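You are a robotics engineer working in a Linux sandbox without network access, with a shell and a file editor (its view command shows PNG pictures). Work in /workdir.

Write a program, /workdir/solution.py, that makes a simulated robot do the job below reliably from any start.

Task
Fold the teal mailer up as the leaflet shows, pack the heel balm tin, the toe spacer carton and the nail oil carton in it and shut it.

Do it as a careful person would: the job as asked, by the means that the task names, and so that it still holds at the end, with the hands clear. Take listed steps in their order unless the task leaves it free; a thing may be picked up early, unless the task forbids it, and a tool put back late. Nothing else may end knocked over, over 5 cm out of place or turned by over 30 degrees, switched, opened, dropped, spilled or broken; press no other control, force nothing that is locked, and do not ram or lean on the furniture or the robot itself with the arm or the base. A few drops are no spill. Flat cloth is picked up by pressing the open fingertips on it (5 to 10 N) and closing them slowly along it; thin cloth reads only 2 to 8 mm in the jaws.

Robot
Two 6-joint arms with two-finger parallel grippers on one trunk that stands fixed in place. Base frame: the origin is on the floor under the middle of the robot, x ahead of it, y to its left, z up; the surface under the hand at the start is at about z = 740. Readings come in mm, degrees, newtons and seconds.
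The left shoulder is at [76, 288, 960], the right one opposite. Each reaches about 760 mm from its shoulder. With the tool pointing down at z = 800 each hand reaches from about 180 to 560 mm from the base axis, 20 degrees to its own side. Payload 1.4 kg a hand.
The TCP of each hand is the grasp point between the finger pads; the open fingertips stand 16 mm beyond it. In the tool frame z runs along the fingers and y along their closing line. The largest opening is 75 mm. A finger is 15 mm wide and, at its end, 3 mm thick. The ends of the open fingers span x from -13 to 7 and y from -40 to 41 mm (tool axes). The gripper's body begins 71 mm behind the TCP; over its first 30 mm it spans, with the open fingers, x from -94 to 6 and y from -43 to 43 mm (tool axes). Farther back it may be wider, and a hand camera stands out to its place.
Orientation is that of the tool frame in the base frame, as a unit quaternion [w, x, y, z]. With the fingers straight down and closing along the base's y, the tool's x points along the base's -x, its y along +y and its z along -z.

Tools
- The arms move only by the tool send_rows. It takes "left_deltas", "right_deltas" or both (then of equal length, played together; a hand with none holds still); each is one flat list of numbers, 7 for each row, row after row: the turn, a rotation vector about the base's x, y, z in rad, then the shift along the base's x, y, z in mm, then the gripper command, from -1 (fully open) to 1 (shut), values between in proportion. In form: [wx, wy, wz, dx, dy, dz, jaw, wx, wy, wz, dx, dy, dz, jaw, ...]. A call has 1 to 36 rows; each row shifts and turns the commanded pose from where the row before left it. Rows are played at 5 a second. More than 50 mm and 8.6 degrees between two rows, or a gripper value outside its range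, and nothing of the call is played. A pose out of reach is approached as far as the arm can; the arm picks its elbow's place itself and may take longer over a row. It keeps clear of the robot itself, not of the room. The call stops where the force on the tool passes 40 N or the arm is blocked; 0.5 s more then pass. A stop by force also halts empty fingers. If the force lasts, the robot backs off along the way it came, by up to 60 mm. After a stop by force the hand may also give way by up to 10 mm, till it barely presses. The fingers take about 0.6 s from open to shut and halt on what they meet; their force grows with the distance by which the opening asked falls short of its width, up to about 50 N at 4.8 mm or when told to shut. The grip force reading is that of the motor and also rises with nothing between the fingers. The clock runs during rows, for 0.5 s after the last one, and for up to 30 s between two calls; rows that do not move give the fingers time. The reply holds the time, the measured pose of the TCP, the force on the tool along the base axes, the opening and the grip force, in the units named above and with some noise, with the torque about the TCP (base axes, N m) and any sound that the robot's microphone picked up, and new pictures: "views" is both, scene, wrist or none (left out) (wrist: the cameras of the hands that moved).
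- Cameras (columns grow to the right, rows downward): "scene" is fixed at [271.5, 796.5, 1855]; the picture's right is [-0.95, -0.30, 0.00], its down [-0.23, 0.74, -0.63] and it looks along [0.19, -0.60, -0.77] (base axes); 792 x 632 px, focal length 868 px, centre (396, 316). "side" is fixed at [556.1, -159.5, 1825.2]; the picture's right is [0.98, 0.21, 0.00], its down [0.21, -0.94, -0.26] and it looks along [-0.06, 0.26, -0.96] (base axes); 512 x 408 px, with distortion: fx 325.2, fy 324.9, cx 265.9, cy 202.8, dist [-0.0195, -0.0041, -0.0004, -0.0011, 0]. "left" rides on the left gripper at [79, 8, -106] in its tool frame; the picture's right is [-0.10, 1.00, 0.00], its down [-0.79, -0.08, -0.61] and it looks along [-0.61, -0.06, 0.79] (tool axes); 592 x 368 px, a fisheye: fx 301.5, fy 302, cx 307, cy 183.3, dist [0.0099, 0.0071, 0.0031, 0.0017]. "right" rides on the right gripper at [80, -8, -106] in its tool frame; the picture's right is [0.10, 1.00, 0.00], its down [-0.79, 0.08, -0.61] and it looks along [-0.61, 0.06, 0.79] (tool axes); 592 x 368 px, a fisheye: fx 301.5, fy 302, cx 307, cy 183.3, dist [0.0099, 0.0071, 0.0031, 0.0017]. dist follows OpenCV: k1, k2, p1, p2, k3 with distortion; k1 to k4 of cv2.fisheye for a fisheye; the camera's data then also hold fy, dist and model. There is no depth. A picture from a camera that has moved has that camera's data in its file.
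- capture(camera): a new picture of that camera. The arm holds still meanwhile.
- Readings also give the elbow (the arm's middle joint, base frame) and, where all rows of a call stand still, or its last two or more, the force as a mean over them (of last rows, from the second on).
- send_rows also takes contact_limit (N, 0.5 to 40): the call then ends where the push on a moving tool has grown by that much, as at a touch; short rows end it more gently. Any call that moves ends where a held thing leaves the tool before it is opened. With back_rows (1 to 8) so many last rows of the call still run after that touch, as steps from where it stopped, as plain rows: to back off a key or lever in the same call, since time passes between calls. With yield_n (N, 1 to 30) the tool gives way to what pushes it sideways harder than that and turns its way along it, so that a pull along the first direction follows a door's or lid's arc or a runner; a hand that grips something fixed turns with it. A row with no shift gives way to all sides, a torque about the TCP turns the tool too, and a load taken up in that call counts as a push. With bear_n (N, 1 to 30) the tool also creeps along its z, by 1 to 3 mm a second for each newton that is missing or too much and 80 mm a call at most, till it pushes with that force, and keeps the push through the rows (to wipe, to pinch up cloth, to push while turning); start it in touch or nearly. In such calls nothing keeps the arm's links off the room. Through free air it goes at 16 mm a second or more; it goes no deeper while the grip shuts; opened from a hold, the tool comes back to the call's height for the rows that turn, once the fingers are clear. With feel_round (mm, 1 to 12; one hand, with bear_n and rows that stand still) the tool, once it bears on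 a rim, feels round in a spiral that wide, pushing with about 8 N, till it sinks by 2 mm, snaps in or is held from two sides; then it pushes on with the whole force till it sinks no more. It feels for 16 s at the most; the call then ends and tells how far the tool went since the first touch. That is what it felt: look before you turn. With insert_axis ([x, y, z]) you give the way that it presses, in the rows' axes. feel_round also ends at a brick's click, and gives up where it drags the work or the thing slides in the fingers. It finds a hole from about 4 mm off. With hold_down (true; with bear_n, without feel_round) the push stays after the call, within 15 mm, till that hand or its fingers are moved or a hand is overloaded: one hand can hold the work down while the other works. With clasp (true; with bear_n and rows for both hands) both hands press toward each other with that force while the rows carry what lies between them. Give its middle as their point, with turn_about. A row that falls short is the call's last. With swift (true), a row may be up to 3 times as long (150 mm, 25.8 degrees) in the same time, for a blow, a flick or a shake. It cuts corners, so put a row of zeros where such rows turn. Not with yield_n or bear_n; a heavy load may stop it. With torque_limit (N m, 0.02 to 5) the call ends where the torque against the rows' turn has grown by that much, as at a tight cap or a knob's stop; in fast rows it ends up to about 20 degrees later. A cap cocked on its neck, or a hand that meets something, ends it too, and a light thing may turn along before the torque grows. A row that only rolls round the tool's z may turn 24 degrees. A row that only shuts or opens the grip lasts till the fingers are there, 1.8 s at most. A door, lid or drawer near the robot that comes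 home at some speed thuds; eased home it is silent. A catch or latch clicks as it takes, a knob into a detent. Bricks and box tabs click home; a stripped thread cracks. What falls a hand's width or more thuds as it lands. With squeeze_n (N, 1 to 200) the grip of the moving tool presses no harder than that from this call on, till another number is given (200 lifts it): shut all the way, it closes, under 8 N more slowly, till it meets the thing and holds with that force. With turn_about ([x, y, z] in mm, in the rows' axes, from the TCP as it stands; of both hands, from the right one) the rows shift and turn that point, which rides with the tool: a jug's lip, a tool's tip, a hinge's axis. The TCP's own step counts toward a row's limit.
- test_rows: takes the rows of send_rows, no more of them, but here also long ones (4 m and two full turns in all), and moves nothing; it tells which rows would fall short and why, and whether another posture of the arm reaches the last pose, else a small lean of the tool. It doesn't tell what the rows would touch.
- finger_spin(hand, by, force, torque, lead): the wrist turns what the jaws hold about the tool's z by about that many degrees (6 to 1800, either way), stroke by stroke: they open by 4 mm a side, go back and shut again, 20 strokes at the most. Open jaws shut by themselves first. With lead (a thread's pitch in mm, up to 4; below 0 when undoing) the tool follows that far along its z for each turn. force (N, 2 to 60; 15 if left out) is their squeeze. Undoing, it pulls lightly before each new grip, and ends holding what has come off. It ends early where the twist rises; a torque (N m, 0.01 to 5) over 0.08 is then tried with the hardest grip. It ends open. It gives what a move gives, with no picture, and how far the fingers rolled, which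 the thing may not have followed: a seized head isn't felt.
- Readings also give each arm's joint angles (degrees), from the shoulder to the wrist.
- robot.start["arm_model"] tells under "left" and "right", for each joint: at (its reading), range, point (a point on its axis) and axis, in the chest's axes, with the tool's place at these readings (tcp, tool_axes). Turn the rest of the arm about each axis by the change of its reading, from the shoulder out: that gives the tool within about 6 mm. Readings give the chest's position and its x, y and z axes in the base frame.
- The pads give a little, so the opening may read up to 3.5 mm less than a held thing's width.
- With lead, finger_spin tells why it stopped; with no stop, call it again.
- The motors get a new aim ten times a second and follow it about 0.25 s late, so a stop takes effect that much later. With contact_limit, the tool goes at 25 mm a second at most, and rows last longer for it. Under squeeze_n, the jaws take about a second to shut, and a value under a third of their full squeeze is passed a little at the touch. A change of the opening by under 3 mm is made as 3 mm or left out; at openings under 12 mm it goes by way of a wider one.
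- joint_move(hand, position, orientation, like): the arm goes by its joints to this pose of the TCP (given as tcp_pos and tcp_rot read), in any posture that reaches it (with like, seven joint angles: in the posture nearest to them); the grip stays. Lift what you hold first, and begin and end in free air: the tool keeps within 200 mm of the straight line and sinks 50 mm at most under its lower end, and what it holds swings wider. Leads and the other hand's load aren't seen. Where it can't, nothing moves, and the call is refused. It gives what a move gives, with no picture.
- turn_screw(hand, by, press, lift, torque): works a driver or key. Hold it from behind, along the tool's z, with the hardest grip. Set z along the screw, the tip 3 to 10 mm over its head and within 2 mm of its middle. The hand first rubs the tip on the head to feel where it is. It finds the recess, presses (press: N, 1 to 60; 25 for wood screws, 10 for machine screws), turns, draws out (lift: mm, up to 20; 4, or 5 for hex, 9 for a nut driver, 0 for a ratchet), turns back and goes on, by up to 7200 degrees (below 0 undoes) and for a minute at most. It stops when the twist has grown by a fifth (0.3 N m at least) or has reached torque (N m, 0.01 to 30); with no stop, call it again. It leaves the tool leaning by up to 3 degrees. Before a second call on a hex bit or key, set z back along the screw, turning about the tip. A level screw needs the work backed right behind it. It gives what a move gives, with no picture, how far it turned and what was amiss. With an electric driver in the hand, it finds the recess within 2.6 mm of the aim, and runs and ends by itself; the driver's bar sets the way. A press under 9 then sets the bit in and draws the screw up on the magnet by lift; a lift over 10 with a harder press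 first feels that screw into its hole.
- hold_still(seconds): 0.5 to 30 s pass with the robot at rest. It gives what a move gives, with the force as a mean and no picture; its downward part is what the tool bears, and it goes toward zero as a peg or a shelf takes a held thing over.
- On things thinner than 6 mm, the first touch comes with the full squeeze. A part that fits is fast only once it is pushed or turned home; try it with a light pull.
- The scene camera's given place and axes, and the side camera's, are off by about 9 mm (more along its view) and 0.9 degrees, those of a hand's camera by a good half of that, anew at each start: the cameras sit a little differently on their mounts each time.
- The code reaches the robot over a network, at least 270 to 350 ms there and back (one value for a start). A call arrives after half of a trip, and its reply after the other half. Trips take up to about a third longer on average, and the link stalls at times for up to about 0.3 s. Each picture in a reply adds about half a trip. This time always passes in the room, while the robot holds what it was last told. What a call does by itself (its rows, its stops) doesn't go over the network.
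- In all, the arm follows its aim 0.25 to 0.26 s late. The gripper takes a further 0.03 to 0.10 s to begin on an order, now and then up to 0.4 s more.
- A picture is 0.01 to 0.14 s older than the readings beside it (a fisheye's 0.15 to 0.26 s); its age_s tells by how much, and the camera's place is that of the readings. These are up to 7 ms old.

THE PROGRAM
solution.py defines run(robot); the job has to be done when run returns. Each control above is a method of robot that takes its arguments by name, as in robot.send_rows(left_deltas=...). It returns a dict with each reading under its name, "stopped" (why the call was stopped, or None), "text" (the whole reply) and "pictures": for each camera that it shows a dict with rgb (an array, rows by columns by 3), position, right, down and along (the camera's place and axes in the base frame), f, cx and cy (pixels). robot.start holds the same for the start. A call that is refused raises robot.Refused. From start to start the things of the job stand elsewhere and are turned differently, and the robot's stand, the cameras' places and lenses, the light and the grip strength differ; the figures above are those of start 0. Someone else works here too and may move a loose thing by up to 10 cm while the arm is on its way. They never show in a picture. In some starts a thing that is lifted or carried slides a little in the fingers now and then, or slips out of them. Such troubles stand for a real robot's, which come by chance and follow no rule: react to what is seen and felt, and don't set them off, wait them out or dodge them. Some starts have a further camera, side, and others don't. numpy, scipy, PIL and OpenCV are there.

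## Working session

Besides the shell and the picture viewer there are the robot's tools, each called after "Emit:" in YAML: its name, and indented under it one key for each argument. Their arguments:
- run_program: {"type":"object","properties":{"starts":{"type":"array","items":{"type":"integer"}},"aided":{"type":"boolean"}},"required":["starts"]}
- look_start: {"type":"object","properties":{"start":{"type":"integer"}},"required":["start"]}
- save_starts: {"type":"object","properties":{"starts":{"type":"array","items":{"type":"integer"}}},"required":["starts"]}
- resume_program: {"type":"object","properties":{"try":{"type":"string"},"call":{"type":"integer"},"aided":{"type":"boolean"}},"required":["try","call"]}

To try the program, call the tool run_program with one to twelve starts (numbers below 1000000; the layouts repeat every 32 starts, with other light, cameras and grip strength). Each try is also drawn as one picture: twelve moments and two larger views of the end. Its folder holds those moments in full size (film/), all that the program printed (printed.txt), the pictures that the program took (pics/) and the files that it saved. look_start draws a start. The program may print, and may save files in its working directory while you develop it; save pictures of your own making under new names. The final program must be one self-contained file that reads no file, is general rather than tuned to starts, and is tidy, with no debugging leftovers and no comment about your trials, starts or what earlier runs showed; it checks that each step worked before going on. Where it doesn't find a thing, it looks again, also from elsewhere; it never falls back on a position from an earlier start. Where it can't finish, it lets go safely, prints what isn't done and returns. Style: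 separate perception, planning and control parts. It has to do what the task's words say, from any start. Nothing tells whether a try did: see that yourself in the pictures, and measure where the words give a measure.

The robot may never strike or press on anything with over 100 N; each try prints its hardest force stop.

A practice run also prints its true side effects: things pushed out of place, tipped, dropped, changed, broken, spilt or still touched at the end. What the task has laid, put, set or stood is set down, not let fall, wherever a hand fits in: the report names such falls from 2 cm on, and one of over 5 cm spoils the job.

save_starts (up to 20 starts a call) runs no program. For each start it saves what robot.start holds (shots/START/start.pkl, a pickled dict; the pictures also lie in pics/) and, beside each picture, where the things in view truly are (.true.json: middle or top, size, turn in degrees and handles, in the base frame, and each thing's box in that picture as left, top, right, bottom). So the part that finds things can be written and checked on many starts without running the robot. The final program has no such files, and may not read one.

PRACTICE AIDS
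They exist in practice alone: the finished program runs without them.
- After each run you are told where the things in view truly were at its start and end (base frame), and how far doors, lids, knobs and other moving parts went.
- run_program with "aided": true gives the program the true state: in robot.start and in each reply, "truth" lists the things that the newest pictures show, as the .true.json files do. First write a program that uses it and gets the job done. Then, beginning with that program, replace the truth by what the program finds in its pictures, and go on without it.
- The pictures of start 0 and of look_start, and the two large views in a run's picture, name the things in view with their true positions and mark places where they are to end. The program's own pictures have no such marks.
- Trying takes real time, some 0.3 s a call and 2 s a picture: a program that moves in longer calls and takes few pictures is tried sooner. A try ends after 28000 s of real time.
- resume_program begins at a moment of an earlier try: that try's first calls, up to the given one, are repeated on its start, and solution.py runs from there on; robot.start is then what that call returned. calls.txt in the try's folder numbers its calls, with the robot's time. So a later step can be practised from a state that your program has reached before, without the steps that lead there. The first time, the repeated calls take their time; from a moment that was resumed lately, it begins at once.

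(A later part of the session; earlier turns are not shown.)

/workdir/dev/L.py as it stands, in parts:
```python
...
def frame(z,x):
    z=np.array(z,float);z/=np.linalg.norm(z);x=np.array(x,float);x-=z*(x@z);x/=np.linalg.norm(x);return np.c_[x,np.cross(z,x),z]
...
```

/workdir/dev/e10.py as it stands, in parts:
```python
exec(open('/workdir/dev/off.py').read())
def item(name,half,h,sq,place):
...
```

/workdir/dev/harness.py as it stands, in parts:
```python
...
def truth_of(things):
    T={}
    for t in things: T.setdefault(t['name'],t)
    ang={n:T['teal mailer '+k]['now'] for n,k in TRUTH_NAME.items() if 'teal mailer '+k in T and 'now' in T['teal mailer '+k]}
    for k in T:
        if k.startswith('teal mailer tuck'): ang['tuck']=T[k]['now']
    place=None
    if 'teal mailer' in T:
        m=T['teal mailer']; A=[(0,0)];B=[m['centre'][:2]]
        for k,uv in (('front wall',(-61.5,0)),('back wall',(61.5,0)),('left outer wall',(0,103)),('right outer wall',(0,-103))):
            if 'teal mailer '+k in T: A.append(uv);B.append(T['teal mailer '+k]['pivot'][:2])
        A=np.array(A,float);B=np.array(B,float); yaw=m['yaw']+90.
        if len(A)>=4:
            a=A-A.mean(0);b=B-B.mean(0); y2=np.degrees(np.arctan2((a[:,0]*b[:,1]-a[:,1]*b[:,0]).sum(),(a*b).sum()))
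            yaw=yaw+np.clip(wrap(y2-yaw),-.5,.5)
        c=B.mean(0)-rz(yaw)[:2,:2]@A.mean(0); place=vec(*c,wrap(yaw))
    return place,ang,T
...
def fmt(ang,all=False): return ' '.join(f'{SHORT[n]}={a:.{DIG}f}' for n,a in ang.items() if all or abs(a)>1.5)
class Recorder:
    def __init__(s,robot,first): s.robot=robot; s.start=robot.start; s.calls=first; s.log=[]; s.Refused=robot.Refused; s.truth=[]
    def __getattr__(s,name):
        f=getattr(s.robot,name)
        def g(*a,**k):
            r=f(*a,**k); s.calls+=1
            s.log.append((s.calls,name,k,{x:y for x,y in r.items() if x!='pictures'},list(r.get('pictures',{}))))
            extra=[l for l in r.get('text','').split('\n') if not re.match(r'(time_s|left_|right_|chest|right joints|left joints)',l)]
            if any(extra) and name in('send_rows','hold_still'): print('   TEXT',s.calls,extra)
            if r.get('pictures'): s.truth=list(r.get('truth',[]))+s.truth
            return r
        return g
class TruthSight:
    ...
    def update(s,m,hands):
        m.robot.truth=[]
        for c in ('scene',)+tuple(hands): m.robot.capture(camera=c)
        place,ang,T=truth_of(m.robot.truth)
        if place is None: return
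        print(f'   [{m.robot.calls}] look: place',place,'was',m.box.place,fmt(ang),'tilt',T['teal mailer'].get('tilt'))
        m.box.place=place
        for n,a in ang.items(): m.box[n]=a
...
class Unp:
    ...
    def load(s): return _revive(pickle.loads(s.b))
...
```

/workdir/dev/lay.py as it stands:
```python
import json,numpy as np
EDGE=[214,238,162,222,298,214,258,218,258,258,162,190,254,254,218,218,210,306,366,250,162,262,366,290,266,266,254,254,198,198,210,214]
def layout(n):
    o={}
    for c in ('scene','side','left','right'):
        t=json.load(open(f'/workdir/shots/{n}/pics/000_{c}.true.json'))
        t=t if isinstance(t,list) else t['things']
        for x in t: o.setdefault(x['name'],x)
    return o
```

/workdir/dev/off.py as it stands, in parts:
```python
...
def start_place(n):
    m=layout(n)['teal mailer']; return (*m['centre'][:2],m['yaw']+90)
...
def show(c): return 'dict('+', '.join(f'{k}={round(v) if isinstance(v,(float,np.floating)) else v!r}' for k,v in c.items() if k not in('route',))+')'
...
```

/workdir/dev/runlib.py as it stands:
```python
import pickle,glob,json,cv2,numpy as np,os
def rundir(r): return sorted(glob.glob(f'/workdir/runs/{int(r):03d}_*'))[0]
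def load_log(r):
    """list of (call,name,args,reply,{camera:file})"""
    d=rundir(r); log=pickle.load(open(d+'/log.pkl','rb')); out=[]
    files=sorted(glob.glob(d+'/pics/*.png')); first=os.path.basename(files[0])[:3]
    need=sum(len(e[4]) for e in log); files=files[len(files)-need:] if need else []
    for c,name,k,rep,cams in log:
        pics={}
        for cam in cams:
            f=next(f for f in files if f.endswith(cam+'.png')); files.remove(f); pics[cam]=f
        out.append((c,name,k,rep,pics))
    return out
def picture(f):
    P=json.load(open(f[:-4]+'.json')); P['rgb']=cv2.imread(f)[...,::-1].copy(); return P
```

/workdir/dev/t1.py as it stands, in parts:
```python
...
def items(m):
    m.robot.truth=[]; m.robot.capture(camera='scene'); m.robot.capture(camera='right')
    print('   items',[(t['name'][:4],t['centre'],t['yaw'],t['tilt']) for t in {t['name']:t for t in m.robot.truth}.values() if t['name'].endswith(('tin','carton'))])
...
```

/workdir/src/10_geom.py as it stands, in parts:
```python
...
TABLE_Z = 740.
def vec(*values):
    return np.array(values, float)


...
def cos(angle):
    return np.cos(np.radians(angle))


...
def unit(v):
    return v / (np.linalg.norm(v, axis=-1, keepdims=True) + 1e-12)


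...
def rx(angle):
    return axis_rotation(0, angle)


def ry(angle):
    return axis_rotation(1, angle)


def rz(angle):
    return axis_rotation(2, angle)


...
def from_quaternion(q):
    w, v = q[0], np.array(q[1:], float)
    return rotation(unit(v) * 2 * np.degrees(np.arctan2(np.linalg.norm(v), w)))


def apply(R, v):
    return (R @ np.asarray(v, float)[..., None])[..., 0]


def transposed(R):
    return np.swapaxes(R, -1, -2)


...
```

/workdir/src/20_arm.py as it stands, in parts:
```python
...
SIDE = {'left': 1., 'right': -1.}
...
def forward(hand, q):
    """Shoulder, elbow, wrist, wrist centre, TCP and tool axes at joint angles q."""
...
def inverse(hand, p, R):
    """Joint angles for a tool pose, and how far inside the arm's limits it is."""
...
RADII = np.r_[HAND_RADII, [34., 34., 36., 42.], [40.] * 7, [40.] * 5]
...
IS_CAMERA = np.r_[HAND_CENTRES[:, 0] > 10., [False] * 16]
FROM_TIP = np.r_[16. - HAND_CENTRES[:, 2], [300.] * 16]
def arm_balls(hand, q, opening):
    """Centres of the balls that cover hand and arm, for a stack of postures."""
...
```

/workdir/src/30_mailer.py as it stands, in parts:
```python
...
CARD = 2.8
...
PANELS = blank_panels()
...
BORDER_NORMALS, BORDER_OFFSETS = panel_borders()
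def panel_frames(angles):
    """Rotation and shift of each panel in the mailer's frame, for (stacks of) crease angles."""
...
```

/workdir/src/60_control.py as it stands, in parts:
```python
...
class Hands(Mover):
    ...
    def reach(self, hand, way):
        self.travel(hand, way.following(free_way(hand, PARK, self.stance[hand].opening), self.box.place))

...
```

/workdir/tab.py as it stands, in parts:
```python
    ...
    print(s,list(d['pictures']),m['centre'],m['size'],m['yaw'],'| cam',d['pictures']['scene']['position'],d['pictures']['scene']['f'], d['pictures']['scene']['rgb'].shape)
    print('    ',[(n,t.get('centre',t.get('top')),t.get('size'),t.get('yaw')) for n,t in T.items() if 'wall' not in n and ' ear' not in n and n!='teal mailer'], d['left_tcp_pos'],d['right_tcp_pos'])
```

View /workdir/v/a.png

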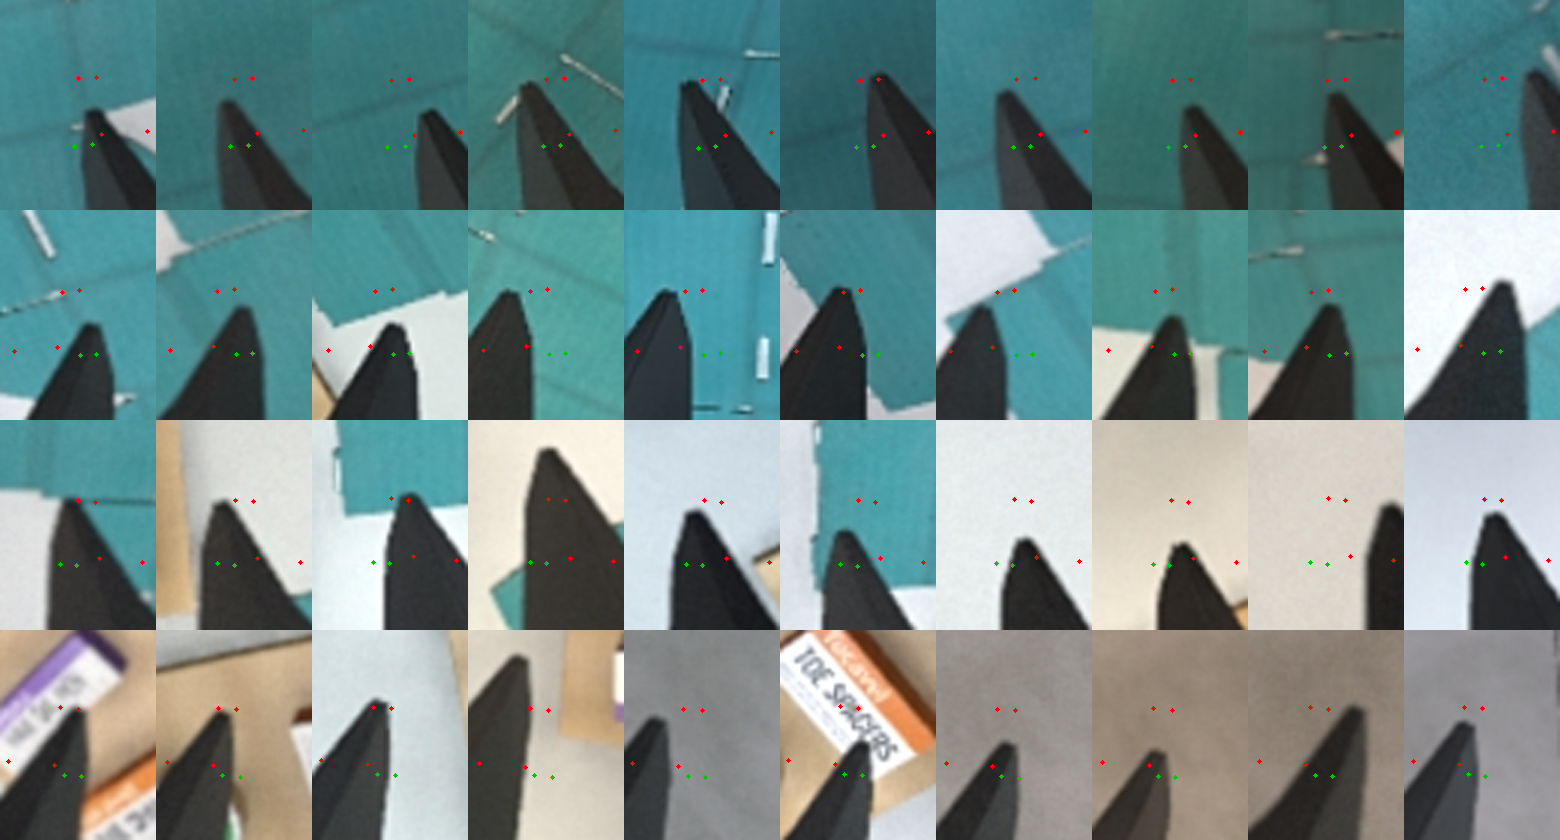

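```bash
cd /workdir; cat > src/40_sight.py <<'E'
# ======================================================================
# Perception: pictures, and the mailer's edges in them
# ======================================================================

# What is estimated: each camera's error on its mount (shift, turn), each arm's lasting and
# passing joint offsets, the mailer's place and its crease angles.
MOUNT = {'scene': slice(0, 6), 'left': slice(6, 12), 'right': slice(12, 18)}
OFFSET = {'left': slice(18, 24), 'right': slice(24, 30)}
PLAY = {'left': slice(30, 36), 'right': slice(36, 42)}
PLACE, ANGLES = slice(42, 45), slice(45, 45 + len(PANELS))
OUTLINE, CUT, FOLD = range(3)


class Picture:
    """A picture, white-balanced, with the lens and the given pose of its camera."""

    def __init__(self, camera, data, reading):
        self.camera = camera
        U, _, V = np.linalg.svd(np.c_[data['right'], data['down'], data['along']])
        self.R, self.p = U @ V, vec(*data['position'])
        self.focal = vec(data['f'], data.get('fy', data['f']))
        self.centre = vec(data['cx'], data['cy']) - .5
        self.fisheye = data['dist'] if data.get('model') == 'fisheye' else None
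        self.joints = {hand: inverse(hand, *tool_pose(reading, hand))[0] for hand in SIDE}
        self.openings = {hand: reading[hand + '_width'] for hand in SIDE}
        rgb = cv2.GaussianBlur(data['rgb'].astype('f'), (0, 0), .7)
        high, low = rgb.max(2), rgb.min(2)
        grey = (low > 70.) & (high < 250.) & (low > .74 * high)
        if grey.sum() > 1000:
            white = np.median(rgb[grey] / rgb[grey].mean(1, keepdims=True), 0)
            rgb /= white
        self.rgb = rgb
        red, green, blue = np.moveaxis(rgb, 2, 0)
        self.shades = np.dstack([(green + blue) / 2 - red, (green + blue) / 2, np.abs(green - blue)])
        self.hidden = np.zeros(rgb.shape[:2], 'f')

    def pose(self, states):
        """The camera's true axes and place according to (a stack of) states."""
        R, p = self.R, self.p
        if self.camera in SIDE:
            q = self.joints[self.camera]
            *_, p_read, R_read = forward(self.camera, q)
            *_, p_true, R_true = forward(self.camera, q + joint_offsets(states, self.camera))
            turn = R_true @ R_read.T
            R, p = turn @ R, p_true + turn @ (p - p_read)
        error = states[..., MOUNT[self.camera]]
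        return (R @ rx(error[..., 3]) @ ry(error[..., 4]) @ rz(error[..., 5]),
                p + apply(R, error[..., :3]))

    def project(self, states, points):
        """Column and row of points (..., n, 3) of the robot's frame."""
        R, p = self.pose(states)
        seen = (points - p[..., None, :]) @ R
        if self.fisheye is None:
            return seen[..., :2] / np.maximum(seen[..., 2:], 1.) * self.focal + self.centre
        off_axis = np.linalg.norm(seen[..., :2], axis=-1, keepdims=True) + 1e-9
        angle = np.arctan2(off_axis, seen[..., 2:])
        bent = angle * np.polyval([*self.fisheye[::-1], 1.], angle ** 2)
        return seen[..., :2] * bent / off_axis * self.focal + self.centre

    def sample(self, image, pixels, outside=0.):
        return cv2.remap(image, pixels.astype('f'), None, cv2.INTER_LINEAR,
                         borderMode=cv2.BORDER_CONSTANT, borderValue=outside)

    def mask_robot(self, state):
        """Marks the pixels in which the arms may be."""
        hidden = np.zeros(self.hidden.shape, np.uint8)
        for hand, q in self.joints.items():
            balls = arm_balls(hand, (q + joint_offsets(state, hand))[None], vec(self.openings[hand]))[0]
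            if hand == self.camera:
                keep = (FROM_TIP < 100.) & ~IS_CAMERA
            else:
                keep = np.full(len(balls), True)
            R, p = self.pose(state)
            distances = np.linalg.norm(balls - p, axis=1)
            keep &= (balls - p) @ R[:, 2] > .3 * distances
            radii = self.focal[0] * (RADII + 2.) / distances + 2.
            for centre, radius in zip(self.project(state, balls)[keep], radii[keep]):
                cv2.circle(hidden, (int(centre[0] + .5), int(centre[1] + .5)), int(radius + .5), 1, -1)
        self.hidden = cv2.morphologyEx(hidden, cv2.MORPH_CLOSE, np.ones((9, 9), np.uint8)).astype('f')


def tool_pose(reading, hand):
    return vec(*reading[hand + '_tcp_pos']), from_quaternion(reading[hand + '_tcp_rot'])


def joint_offsets(states, hand):
    return states[..., OFFSET[hand]] + states[..., PLAY[hand]]


def ramp(value, low, high):
    return np.clip((value - low) / (high - low), 0., 1.)


def tealness(shades):
    chroma, brightness, hue_off = np.moveaxis(shades, -1, 0)
    return ramp((chroma - .7 * hue_off) / (brightness + 8.), .15, .35)


def border_samples(spacing=5.):
    """Points on the panels' borders: panel, point, outward normal, and the crease there (0: a cut)."""
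    found = []
    for i, panel in enumerate(PANELS):
        for a, b, normal in zip(panel.corners, np.roll(panel.corners, -1, 0), BORDER_NORMALS[i]):
            count = int(np.linalg.norm(b - a) / spacing)
            for point in a + (b - a) * (np.arange(count)[:, None] + .5) / max(count, 1):
                if panel.name == 'front' and point[0] < -120. and abs(point[1]) < 13.:
                    continue        # the thumb notch
                beyond = (BORDER_NORMALS @ (point + .3 * normal) <= BORDER_OFFSETS).all(1)
                found.append((i, point, normal, max(i, int(np.argmax(beyond))) if beyond.any() else 0))
    return map(np.array, zip(*found))


EDGE_PANEL, EDGE_POINT, EDGE_NORMAL, EDGE_CREASE = border_samples()


def placed_frames(states):
    """Rotation and shift of each panel in the robot's frame."""
    R, p = panel_frames(states[..., ANGLES])
    turn = rz(states[..., PLACE][..., None, 2])
    origin = states[..., None, PLACE] * (X + Y) + TABLE_Z * Z
    return turn @ R, apply(turn, p) + origin


def first_panel(frames, eye, points):
    """The panel that each ray from the eye through a point meets first (-1: none), and how far along."""
    R, p = frames
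    start = apply(transposed(R), eye - p)
    ways = (points - eye) @ R
    along = (CARD / 2 * np.sign(start[:, 2:]) - start[:, 2:]) / (ways[..., 2] + 1e-9)
    hits = start[:, None] + along[..., None] * ways
    within = (hits @ transposed(BORDER_NORMALS) <= BORDER_OFFSETS[:, None] + .3).all(2)
    along = np.where(within & (along > 0.), along, np.inf)
    return np.where(np.isfinite(along.min(0)), along.argmin(0), -1), along.min(0)


class Edges:
    """The points of the mailer's edges that a picture should show in some state, and what it does show."""

    def __init__(self, picture, state):
        self.picture = picture
        frames = R, p = placed_frames(state)
        eye = picture.pose(state)[1]
        face = np.sign(((eye - p) * R[:, :, 2]).sum(1))[EDGE_PANEL]
        bend = np.tan(np.radians(np.minimum(state[ANGLES][EDGE_CREASE], 90.) / 2))
        local = EDGE_POINT + CARD / 2 * face[:, None] * (Z - bend[:, None] * EDGE_NORMAL)
        points = apply(R[EDGE_PANEL], local) + p[EDGE_PANEL]
        pixels = picture.project(state, points)
        index = np.nonzero(picture.sample(picture.hidden, pixels[None], 1.)[0] < .1)[0]
        panel, points, pixels = EDGE_PANEL[index], points[index], pixels[index]

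        outward = apply(R[panel], EDGE_NORMAL[index])
        lengthwise, ray = np.cross(R[panel, :, 2], outward), points - eye
        across = unit(np.cross(lengthwise, ray))
        across *= np.sign((across * outward).sum(1, keepdims=True))
        grain = np.linalg.norm(ray, axis=1) / picture.focal[0]
        (inner, _), (outer, depth), (farther, _) = (
            first_panel(frames, eye, points + across * step * grain[:, None]) for step in (-3.5, 3., 6.))
        cut_width = CARD * -(unit(ray) * outward).sum(1) / grain * (EDGE_CREASE[index] == 0)
        tilt = np.abs((R[panel, :, 2] * R[outer, :, 2]).sum(1))
        kind = np.select([(outer < 0) & (farther < 0), cut_width > 1., (outer >= 0) & (tilt < cos(35.))],
                         [OUTLINE, CUT, FOLD], -1)
        tangent = picture.project(state, points + lengthwise) - pixels
        normal = unit(tangent[:, ::-1] * (1., -1.))
        normal *= np.sign((normal * (picture.project(state, points + across) - pixels)).sum(1, keepdims=True))
        keep = (inner == panel) & (kind >= 0) & ((depth > .97) | (EDGE_CREASE[index] > 0))
        self.panel, self.local, self.kind = panel[keep], local[index][keep], kind[keep]
        self.pixels, self.normal = pixels[keep], normal[keep]
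        self.noise = np.hypot(.6, .8 / grain[keep])
        self.weight = np.minimum(np.linalg.norm(tangent[keep], axis=1) / 4., .25) * vec(1., .6, .5)[self.kind]

    def shifts(self, states, frames):
        """How far each point moves along its normal in each of a stack of states."""
        R, p = frames
        points = apply(R[:, self.panel], self.local) + p[:, self.panel]
        return ((self.picture.project(states, points) - self.pixels) * self.normal).sum(2)

    def candidates(self, reach):
        """Offsets along each normal at which there is an edge of the right kind, and their strengths."""
        n, half = len(reach), int(reach.max()) + 5
        steps = np.arange(-half, half + 1.)
        line = self.pixels[:, None] + steps[:, None] * self.normal[:, None]
        aside = (self.normal[:, ::-1] * (1., -1.))[:, None]
        shades = sum(self.picture.sample(self.picture.shades, line + k * aside) for k in (-1.5, 0., 1.5)) / 3
        free = self.picture.sample(self.picture.hidden, line, 1.) < .1

        def at(values, offset):
            return values[:, 4 + offset:len(steps) - 4 + offset]

        teal, chroma, light = tealness(shades), shades[..., 0], np.log(shades[..., 1] + 6.)
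        drop = (at(chroma, -1) - at(chroma, 1)) / np.maximum(at(chroma, -3), 15.)
        slope = np.where((self.kind == FOLD)[:, None], 2.5 * np.abs(at(light, 1) - at(light, -1)), drop)
        beyond = np.choose(self.kind[:, None], [1. - at(teal, 3), 1., at(teal, 3)])
        strength = (ramp(slope, .12, .4) * at(teal, -3) * beyond * at(free, -2) * at(free, 2))[:, 1:-1]
        before, here, after = slope[:, :-2], slope[:, 1:-1], slope[:, 2:]
        strength *= (here >= before) & (here > after) & (np.abs(steps[5:-5]) <= reach[:, None])
        offsets = steps[5:-5] + .5 * (after - before) / np.maximum(2 * here - before - after, 1e-3)
        best = np.argsort(-strength * (1. - .3 * np.abs(steps[5:-5]) / half), 1)[:, :4]
        rows = np.arange(n)[:, None]
        return np.clip(offsets[rows, best], -half, half), strength[rows, best]


class Fit:
    """The state that best explains the edges in some pictures, given a mean and a root of its covariance."""

    def __init__(self, pictures, mean, root, start=None, spreads=(1., .4, .12, .04)):
        self.pictures, self.mean, self.root = pictures, mean, root
        self.z = np.zeros(root.shape[1]) if start is None else start
        self.information = np.eye(root.shape[1])
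        self.random = np.random.default_rng(0)
        self.score, self.found, self.expected = -np.inf, np.zeros(0), np.zeros(0)
        for spread in spreads:
            self.improve(spread)

    @property
    def state(self):
        return self.mean + self.root @ self.z

    def improve(self, spread):
        """Searches along the normals, as far as this share of the uncertainty may take each point."""
        state = self.state
        self.edges = [e for e in (Edges(picture, state) for picture in self.pictures) if len(e.panel)]
        if not self.edges:
            return
        varied = state + .01 * self.root.T
        frames = placed_frames(varied)
        slopes = [100. * e.shifts(varied, frames).T for e in self.edges]
        doubts = [spread * np.linalg.norm(A, axis=1) for A in slopes]
        found = [e.candidates(np.clip(3.5 * d + 3. * e.noise, 5., 110.)) for e, d in zip(self.edges, doubts)]
        A, doubt, offsets, strengths = map(np.concatenate, (slopes, doubts, *zip(*found)))
        noise, weight, kind = (np.concatenate([getattr(e, key) for e in self.edges])
                               for key in ('noise', 'weight', 'kind'))
        steps = self.random.normal(0., 1.2 * spread, (int(4 + 20 * spread), len(self.z)))
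        steps[0] = 0.
        for share in (1., .6, .35, .2, .1, .05, .02, 0., 0.):
            width = np.hypot(1.5 * noise, share * doubt)
            misses = offsets - (steps @ A.T)[..., None]
            likeness = strengths * np.exp(-.5 * (misses / width[:, None]) ** 2)
            belief = likeness / (likeness.sum(2, keepdims=True) + .12)
            stiffness = weight / np.hypot(noise, share * doubt) ** 2
            information = np.eye(len(self.z)) + (A.T * (stiffness * belief.sum(2))[:, None]) @ A
            pull = (stiffness * (belief * offsets).sum(2)) @ A - self.z
            steps = np.linalg.solve(information, pull[..., None])[..., 0]
        match = likeness.max(2)
        scores = np.log(vec(.2, .5, .6)[kind] + 6. * match) @ weight - .5 * ((self.z + steps) ** 2).sum(1)
        best = np.argmax(scores)
        self.z, self.score, self.information = self.z + steps[best], scores[best], information[best]
        self.found, self.expected = weight * (kind == OUTLINE) * (match[best] > .2), weight * (kind == OUTLINE)
        self.match = match[best]

    def covariance(self):
        return self.root @ np.linalg.solve(self.information, self.root.T)


def root_of(covariance):
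    values, vectors = np.linalg.eigh(covariance)
    keep = values > 1e-4
    return vectors[:, keep] * np.sqrt(values[keep])
E
cat > dev/pv.py <<'E'
"""perception dev helpers"""
exec(open('/workdir/dev/off.py').read())
from runlib import *
_h=open('/workdir/dev/harness.py').read(); exec(_h[:_h.index('class Recorder')])
NS=ANGLES.stop
def groups(run,lo=0,hi=9999,known=None):
    """(call, reading, {camera:data}, place, angles, tilt) for each run of captures"""
    L=load_log(run); reading=None; out=[]; cur=None; known={} if known is None else known
    for c,name,k,rep,pics in L:
        if c>hi: break
        if 'left_tcp_pos' in rep: reading=rep; cur=None
        if pics and reading is not None:
            if cur is None: cur=[c,reading,{},[]]; out.append(cur)
            cur[2].update(pics); cur[3]+=list(rep.get('truth',[]))
    res=[]
    for c,reading,pics,truth in out:
        place,ang,T=truth_of(truth); known.update(ang)
        if place is not None and c>=lo: res.append((c,reading,pics,place,dict(known),T['teal mailer'].get('tilt'),set(ang)))
    return res
def overlay(fit,k=1.,crop=True):
    ims=[]; i=0; E={id(e.picture):e for e in fit.edges}
    for pic in fit.pictures:
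        im=np.clip(pic.rgb[...,::-1]*1.25,0,255).astype(np.uint8).copy(); im[pic.hidden>0]=im[pic.hidden>0]*.6+np.array([60,0,60])
        e=E.get(id(pic)); z=2 if pic.camera=='scene' else 1; o=np.zeros(2)
        if z==2:
            c=pic.project(fit.state,vec(*fit.state[PLACE][:2],780)[None]+rz(fit.state[PLACE][2])@X*40)[0]; o=np.clip(np.round(c-(148,92)),0,(792-296,632-184)).astype(int)
            im=cv2.resize(im[o[1]:o[1]+184,o[0]:o[0]+296],None,fx=2,fy=2,interpolation=cv2.INTER_CUBIC)
        if e is not None:
            for px,kd,m in zip(e.pixels,e.kind,fit.match[i:]):
                col=[(0,255,0),(0,255,255),(255,160,0)][kd] if m>.2 else (0,0,255) if kd==0 else (255,0,255)
                cv2.circle(im,tuple(np.round(((px-o+.5)*z-.5)*4).astype(int)),5,col,-1,cv2.LINE_AA,2)
            i+=len(e.kind)
        ims.append(cv2.resize(im,None,fx=k,fy=k,interpolation=cv2.INTER_AREA))
    return ims
def sheet(ims,cols,out='/workdir/v/a.png'):
    ims=list(ims)+[np.zeros_like(ims[0])]*(-len(ims)%cols); cv2.imwrite(out,np.vstack([np.hstack(ims[i:i+cols]) for i in range(0,len(ims),cols)]))
E
cat > dev/e12.py <<'E'
exec(open('/workdir/dev/pv.py').read())
sig=np.zeros(NS); sig[MOUNT['scene']]=(5,5,8,.6,.6,.6)
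for h in SIDE: sig[MOUNT[h]]=(3,3,4,.35,.35,.35); sig[OFFSET[h]]=(1,1.3,1.7,2.5,2.5,3); sig[PLAY[h]]=.3
sig[PLACE]=(20,20,3)
ims=[]
for n in (0,3,6,8):
    s=pickle.load(open(f'/workdir/shots/{n}/start.pkl','rb'))
    pics=[Picture(c,s['pictures'][c],s) for c in('scene','left','right')]
    x=np.zeros(NS); x[PLACE]=start_place(n)
    for p in pics: p.mask_robot(x)
    t=time.time(); f=Fit(pics,x,root_of(np.diag(sig**2))); print(n,round(time.time()-t,2),f.score,f.found.sum()/f.expected.sum(),f.state[PLACE]-x[PLACE],f.state[18:30])
    ims+=overlay(f,.88)
sheet(ims,3)
E
python3 dev/e12.py
```

```text
0 0.21 169.0112548778476 0.968764899104195 [ 5.  -4.7 -0.6] [ 1.3 -0.5  0.3 -1.5  1.   3.6  0.6  0.6 -1.7  2.1  2.7 -5.1]
3 0.21 187.54268730956113 0.9615323543562067 [-8.1 -3.1  0.6] [ 0.2 -0.6  0.5  0.8  1.6  1.1 -0.4  0.2 -0.5  0.8  0.5 -0.6]
6 0.17 145.1094838171214 0.9836571308223421 [ 5.2  3.1 -0.5] [-0.5  0.5 -0.6  0.1  0.2 -3.3 -0.4 -0.   0.2 -0.  -1.2  2. ]
8 0.18 155.92408394402588 0.9873990741309822 [ 8.   3.7 -0.6] [-0.3 -0.7 -0.3 -1.   1.1  0.9  0.3  0.3 -0.2 -0.6  0.9 -0. ]
```

View /workdir/v/a.png

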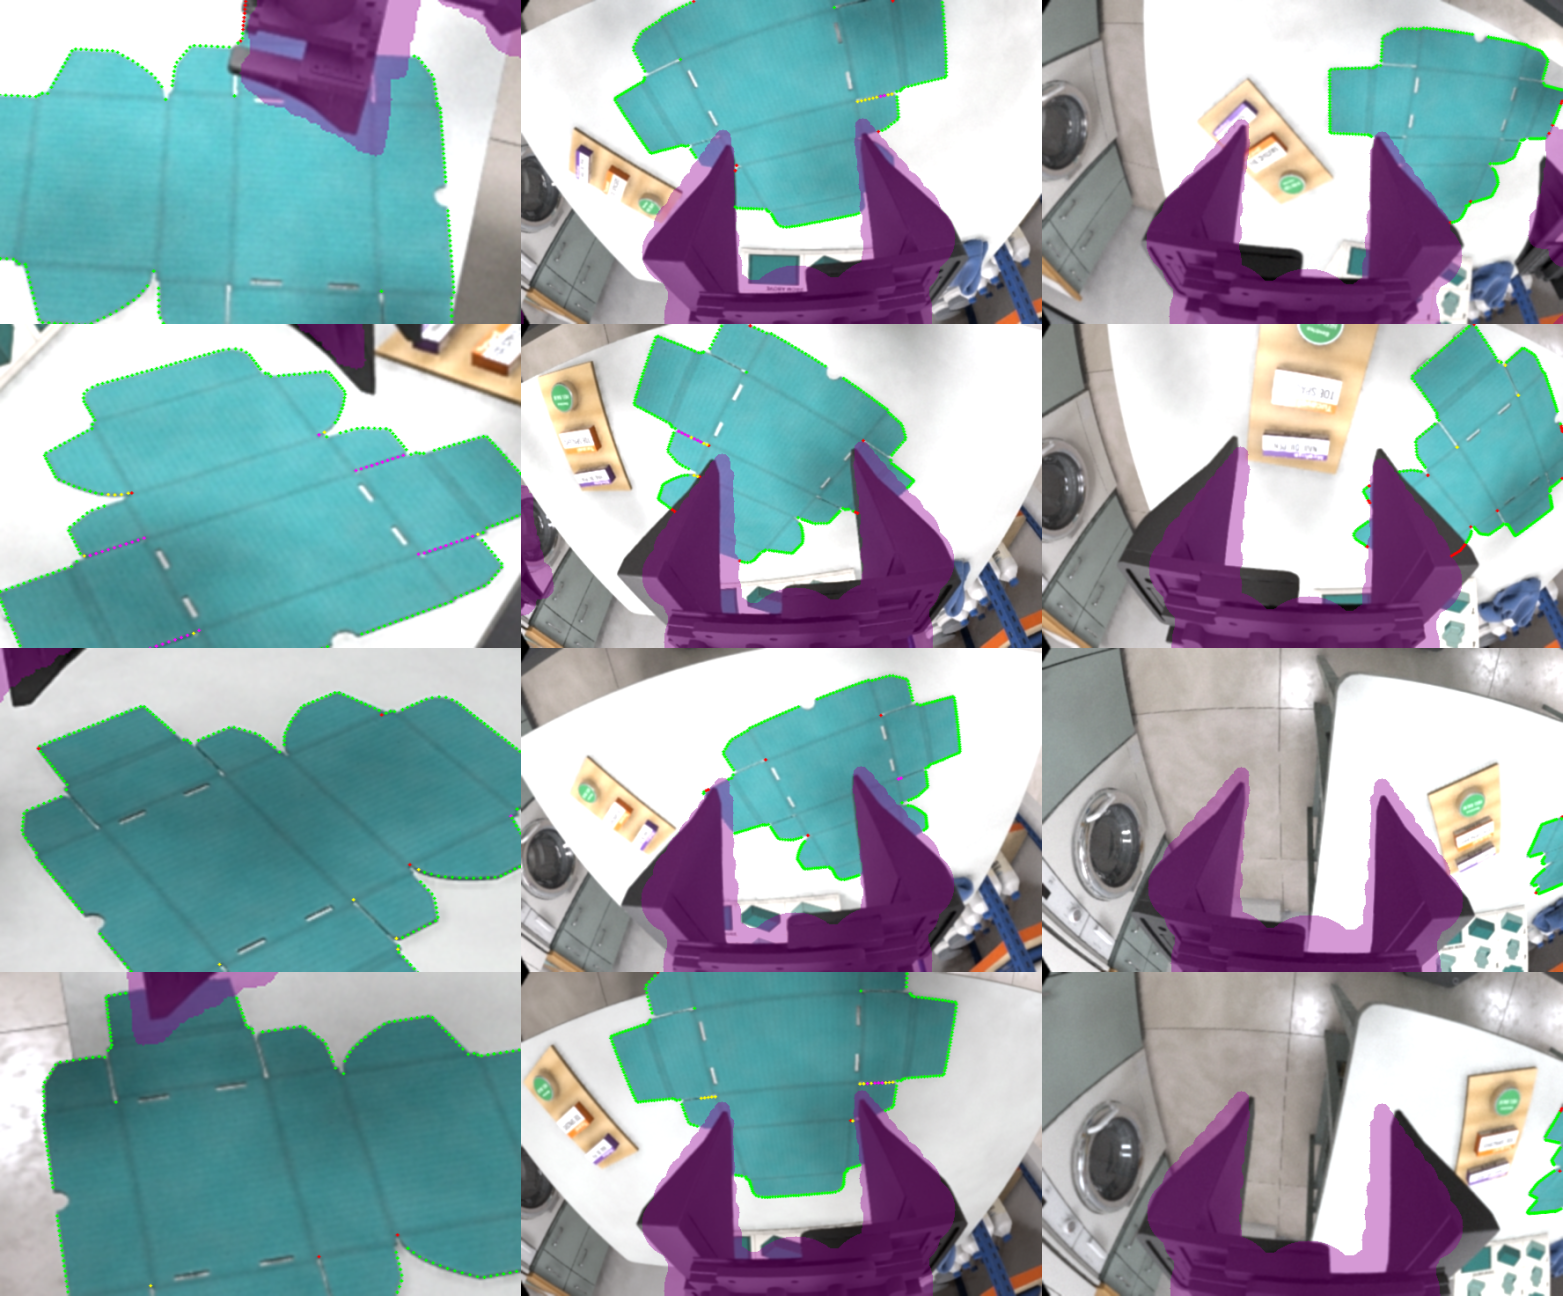

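```bash
cd /workdir; cat > src/42_sight2.py <<'E'


def fingertips_in(picture, predicted):
    """Column and row of the two dark fingertips near where they are predicted, or None."""
    light, found = picture.rgb.max(2), []
    for column, row in np.round(predicted).astype(int):
        window = light[row - 32:row + 48, column - 40:column + 41]
        dark = window < 1.35 * np.percentile(window[-8:], 12) + 22.
        _, labels = cv2.connectedComponents(dark.astype(np.uint8))
        finger = labels == np.argmax(np.bincount(labels[-1], dark[-1]))
        widths = finger.sum(1)
        top = int(np.argmax(widths >= 2))
        if not (0 < top < 60 and 7 <= widths[top + 8] <= 15 and 14 <= widths[top + 19] <= 27):
            return None
        found.append((column - 40 + np.nonzero(finger[top:top + 3])[1].mean(), row - 32 + top))
    return np.array(found)
E
cat > dev/e13.py <<'E'
exec(open('/workdir/dev/pv.py').read())
D={h:[] for h in SIDE}
for n in range(32):
    s=pickle.load(open(f'/workdir/shots/{n}/start.pkl','rb'))
    for h in SIDE:
        pic=Picture(h,s['pictures'][h],s); p,R=tool_pose(s,h)
        P=p+np.array([(5,39,16),(5,-39,16)])@R.T
        pr=pic.project(np.zeros(NS),P); f=fingertips_in(pic,pr)
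        if f is None: print(n,h,'none'); continue
        d=f-pr; D[h].append([*d.mean(0),*(d[0]-d[1]),*pr.ravel()])
for h in SIDE: print(h,len(D[h]),np.mean(D[h],0),np.std(D[h],0),np.abs(D[h]).max(0))
E
python3 dev/e13.py
```

```text
9 left none
left 31 [ -0.3   0.4   4.1  -0.9 387.  143.7 228.2 156.9] [5.8 7.8 7.3 1.5 0.8 1.  0.6 1. ] [ 11.2  18.3  27.8   5.8 390.4 148.2 229.4 161.5]
right 32 [ -0.7   0.4   3.5   0.5 385.5 158.6 225.9 145.4] [6.3 6.7 5.1 1.3 0.3 0.6 0.4 0.7] [ 15.   20.   19.    3.  386.3 161.5 227.1 148.6]
```

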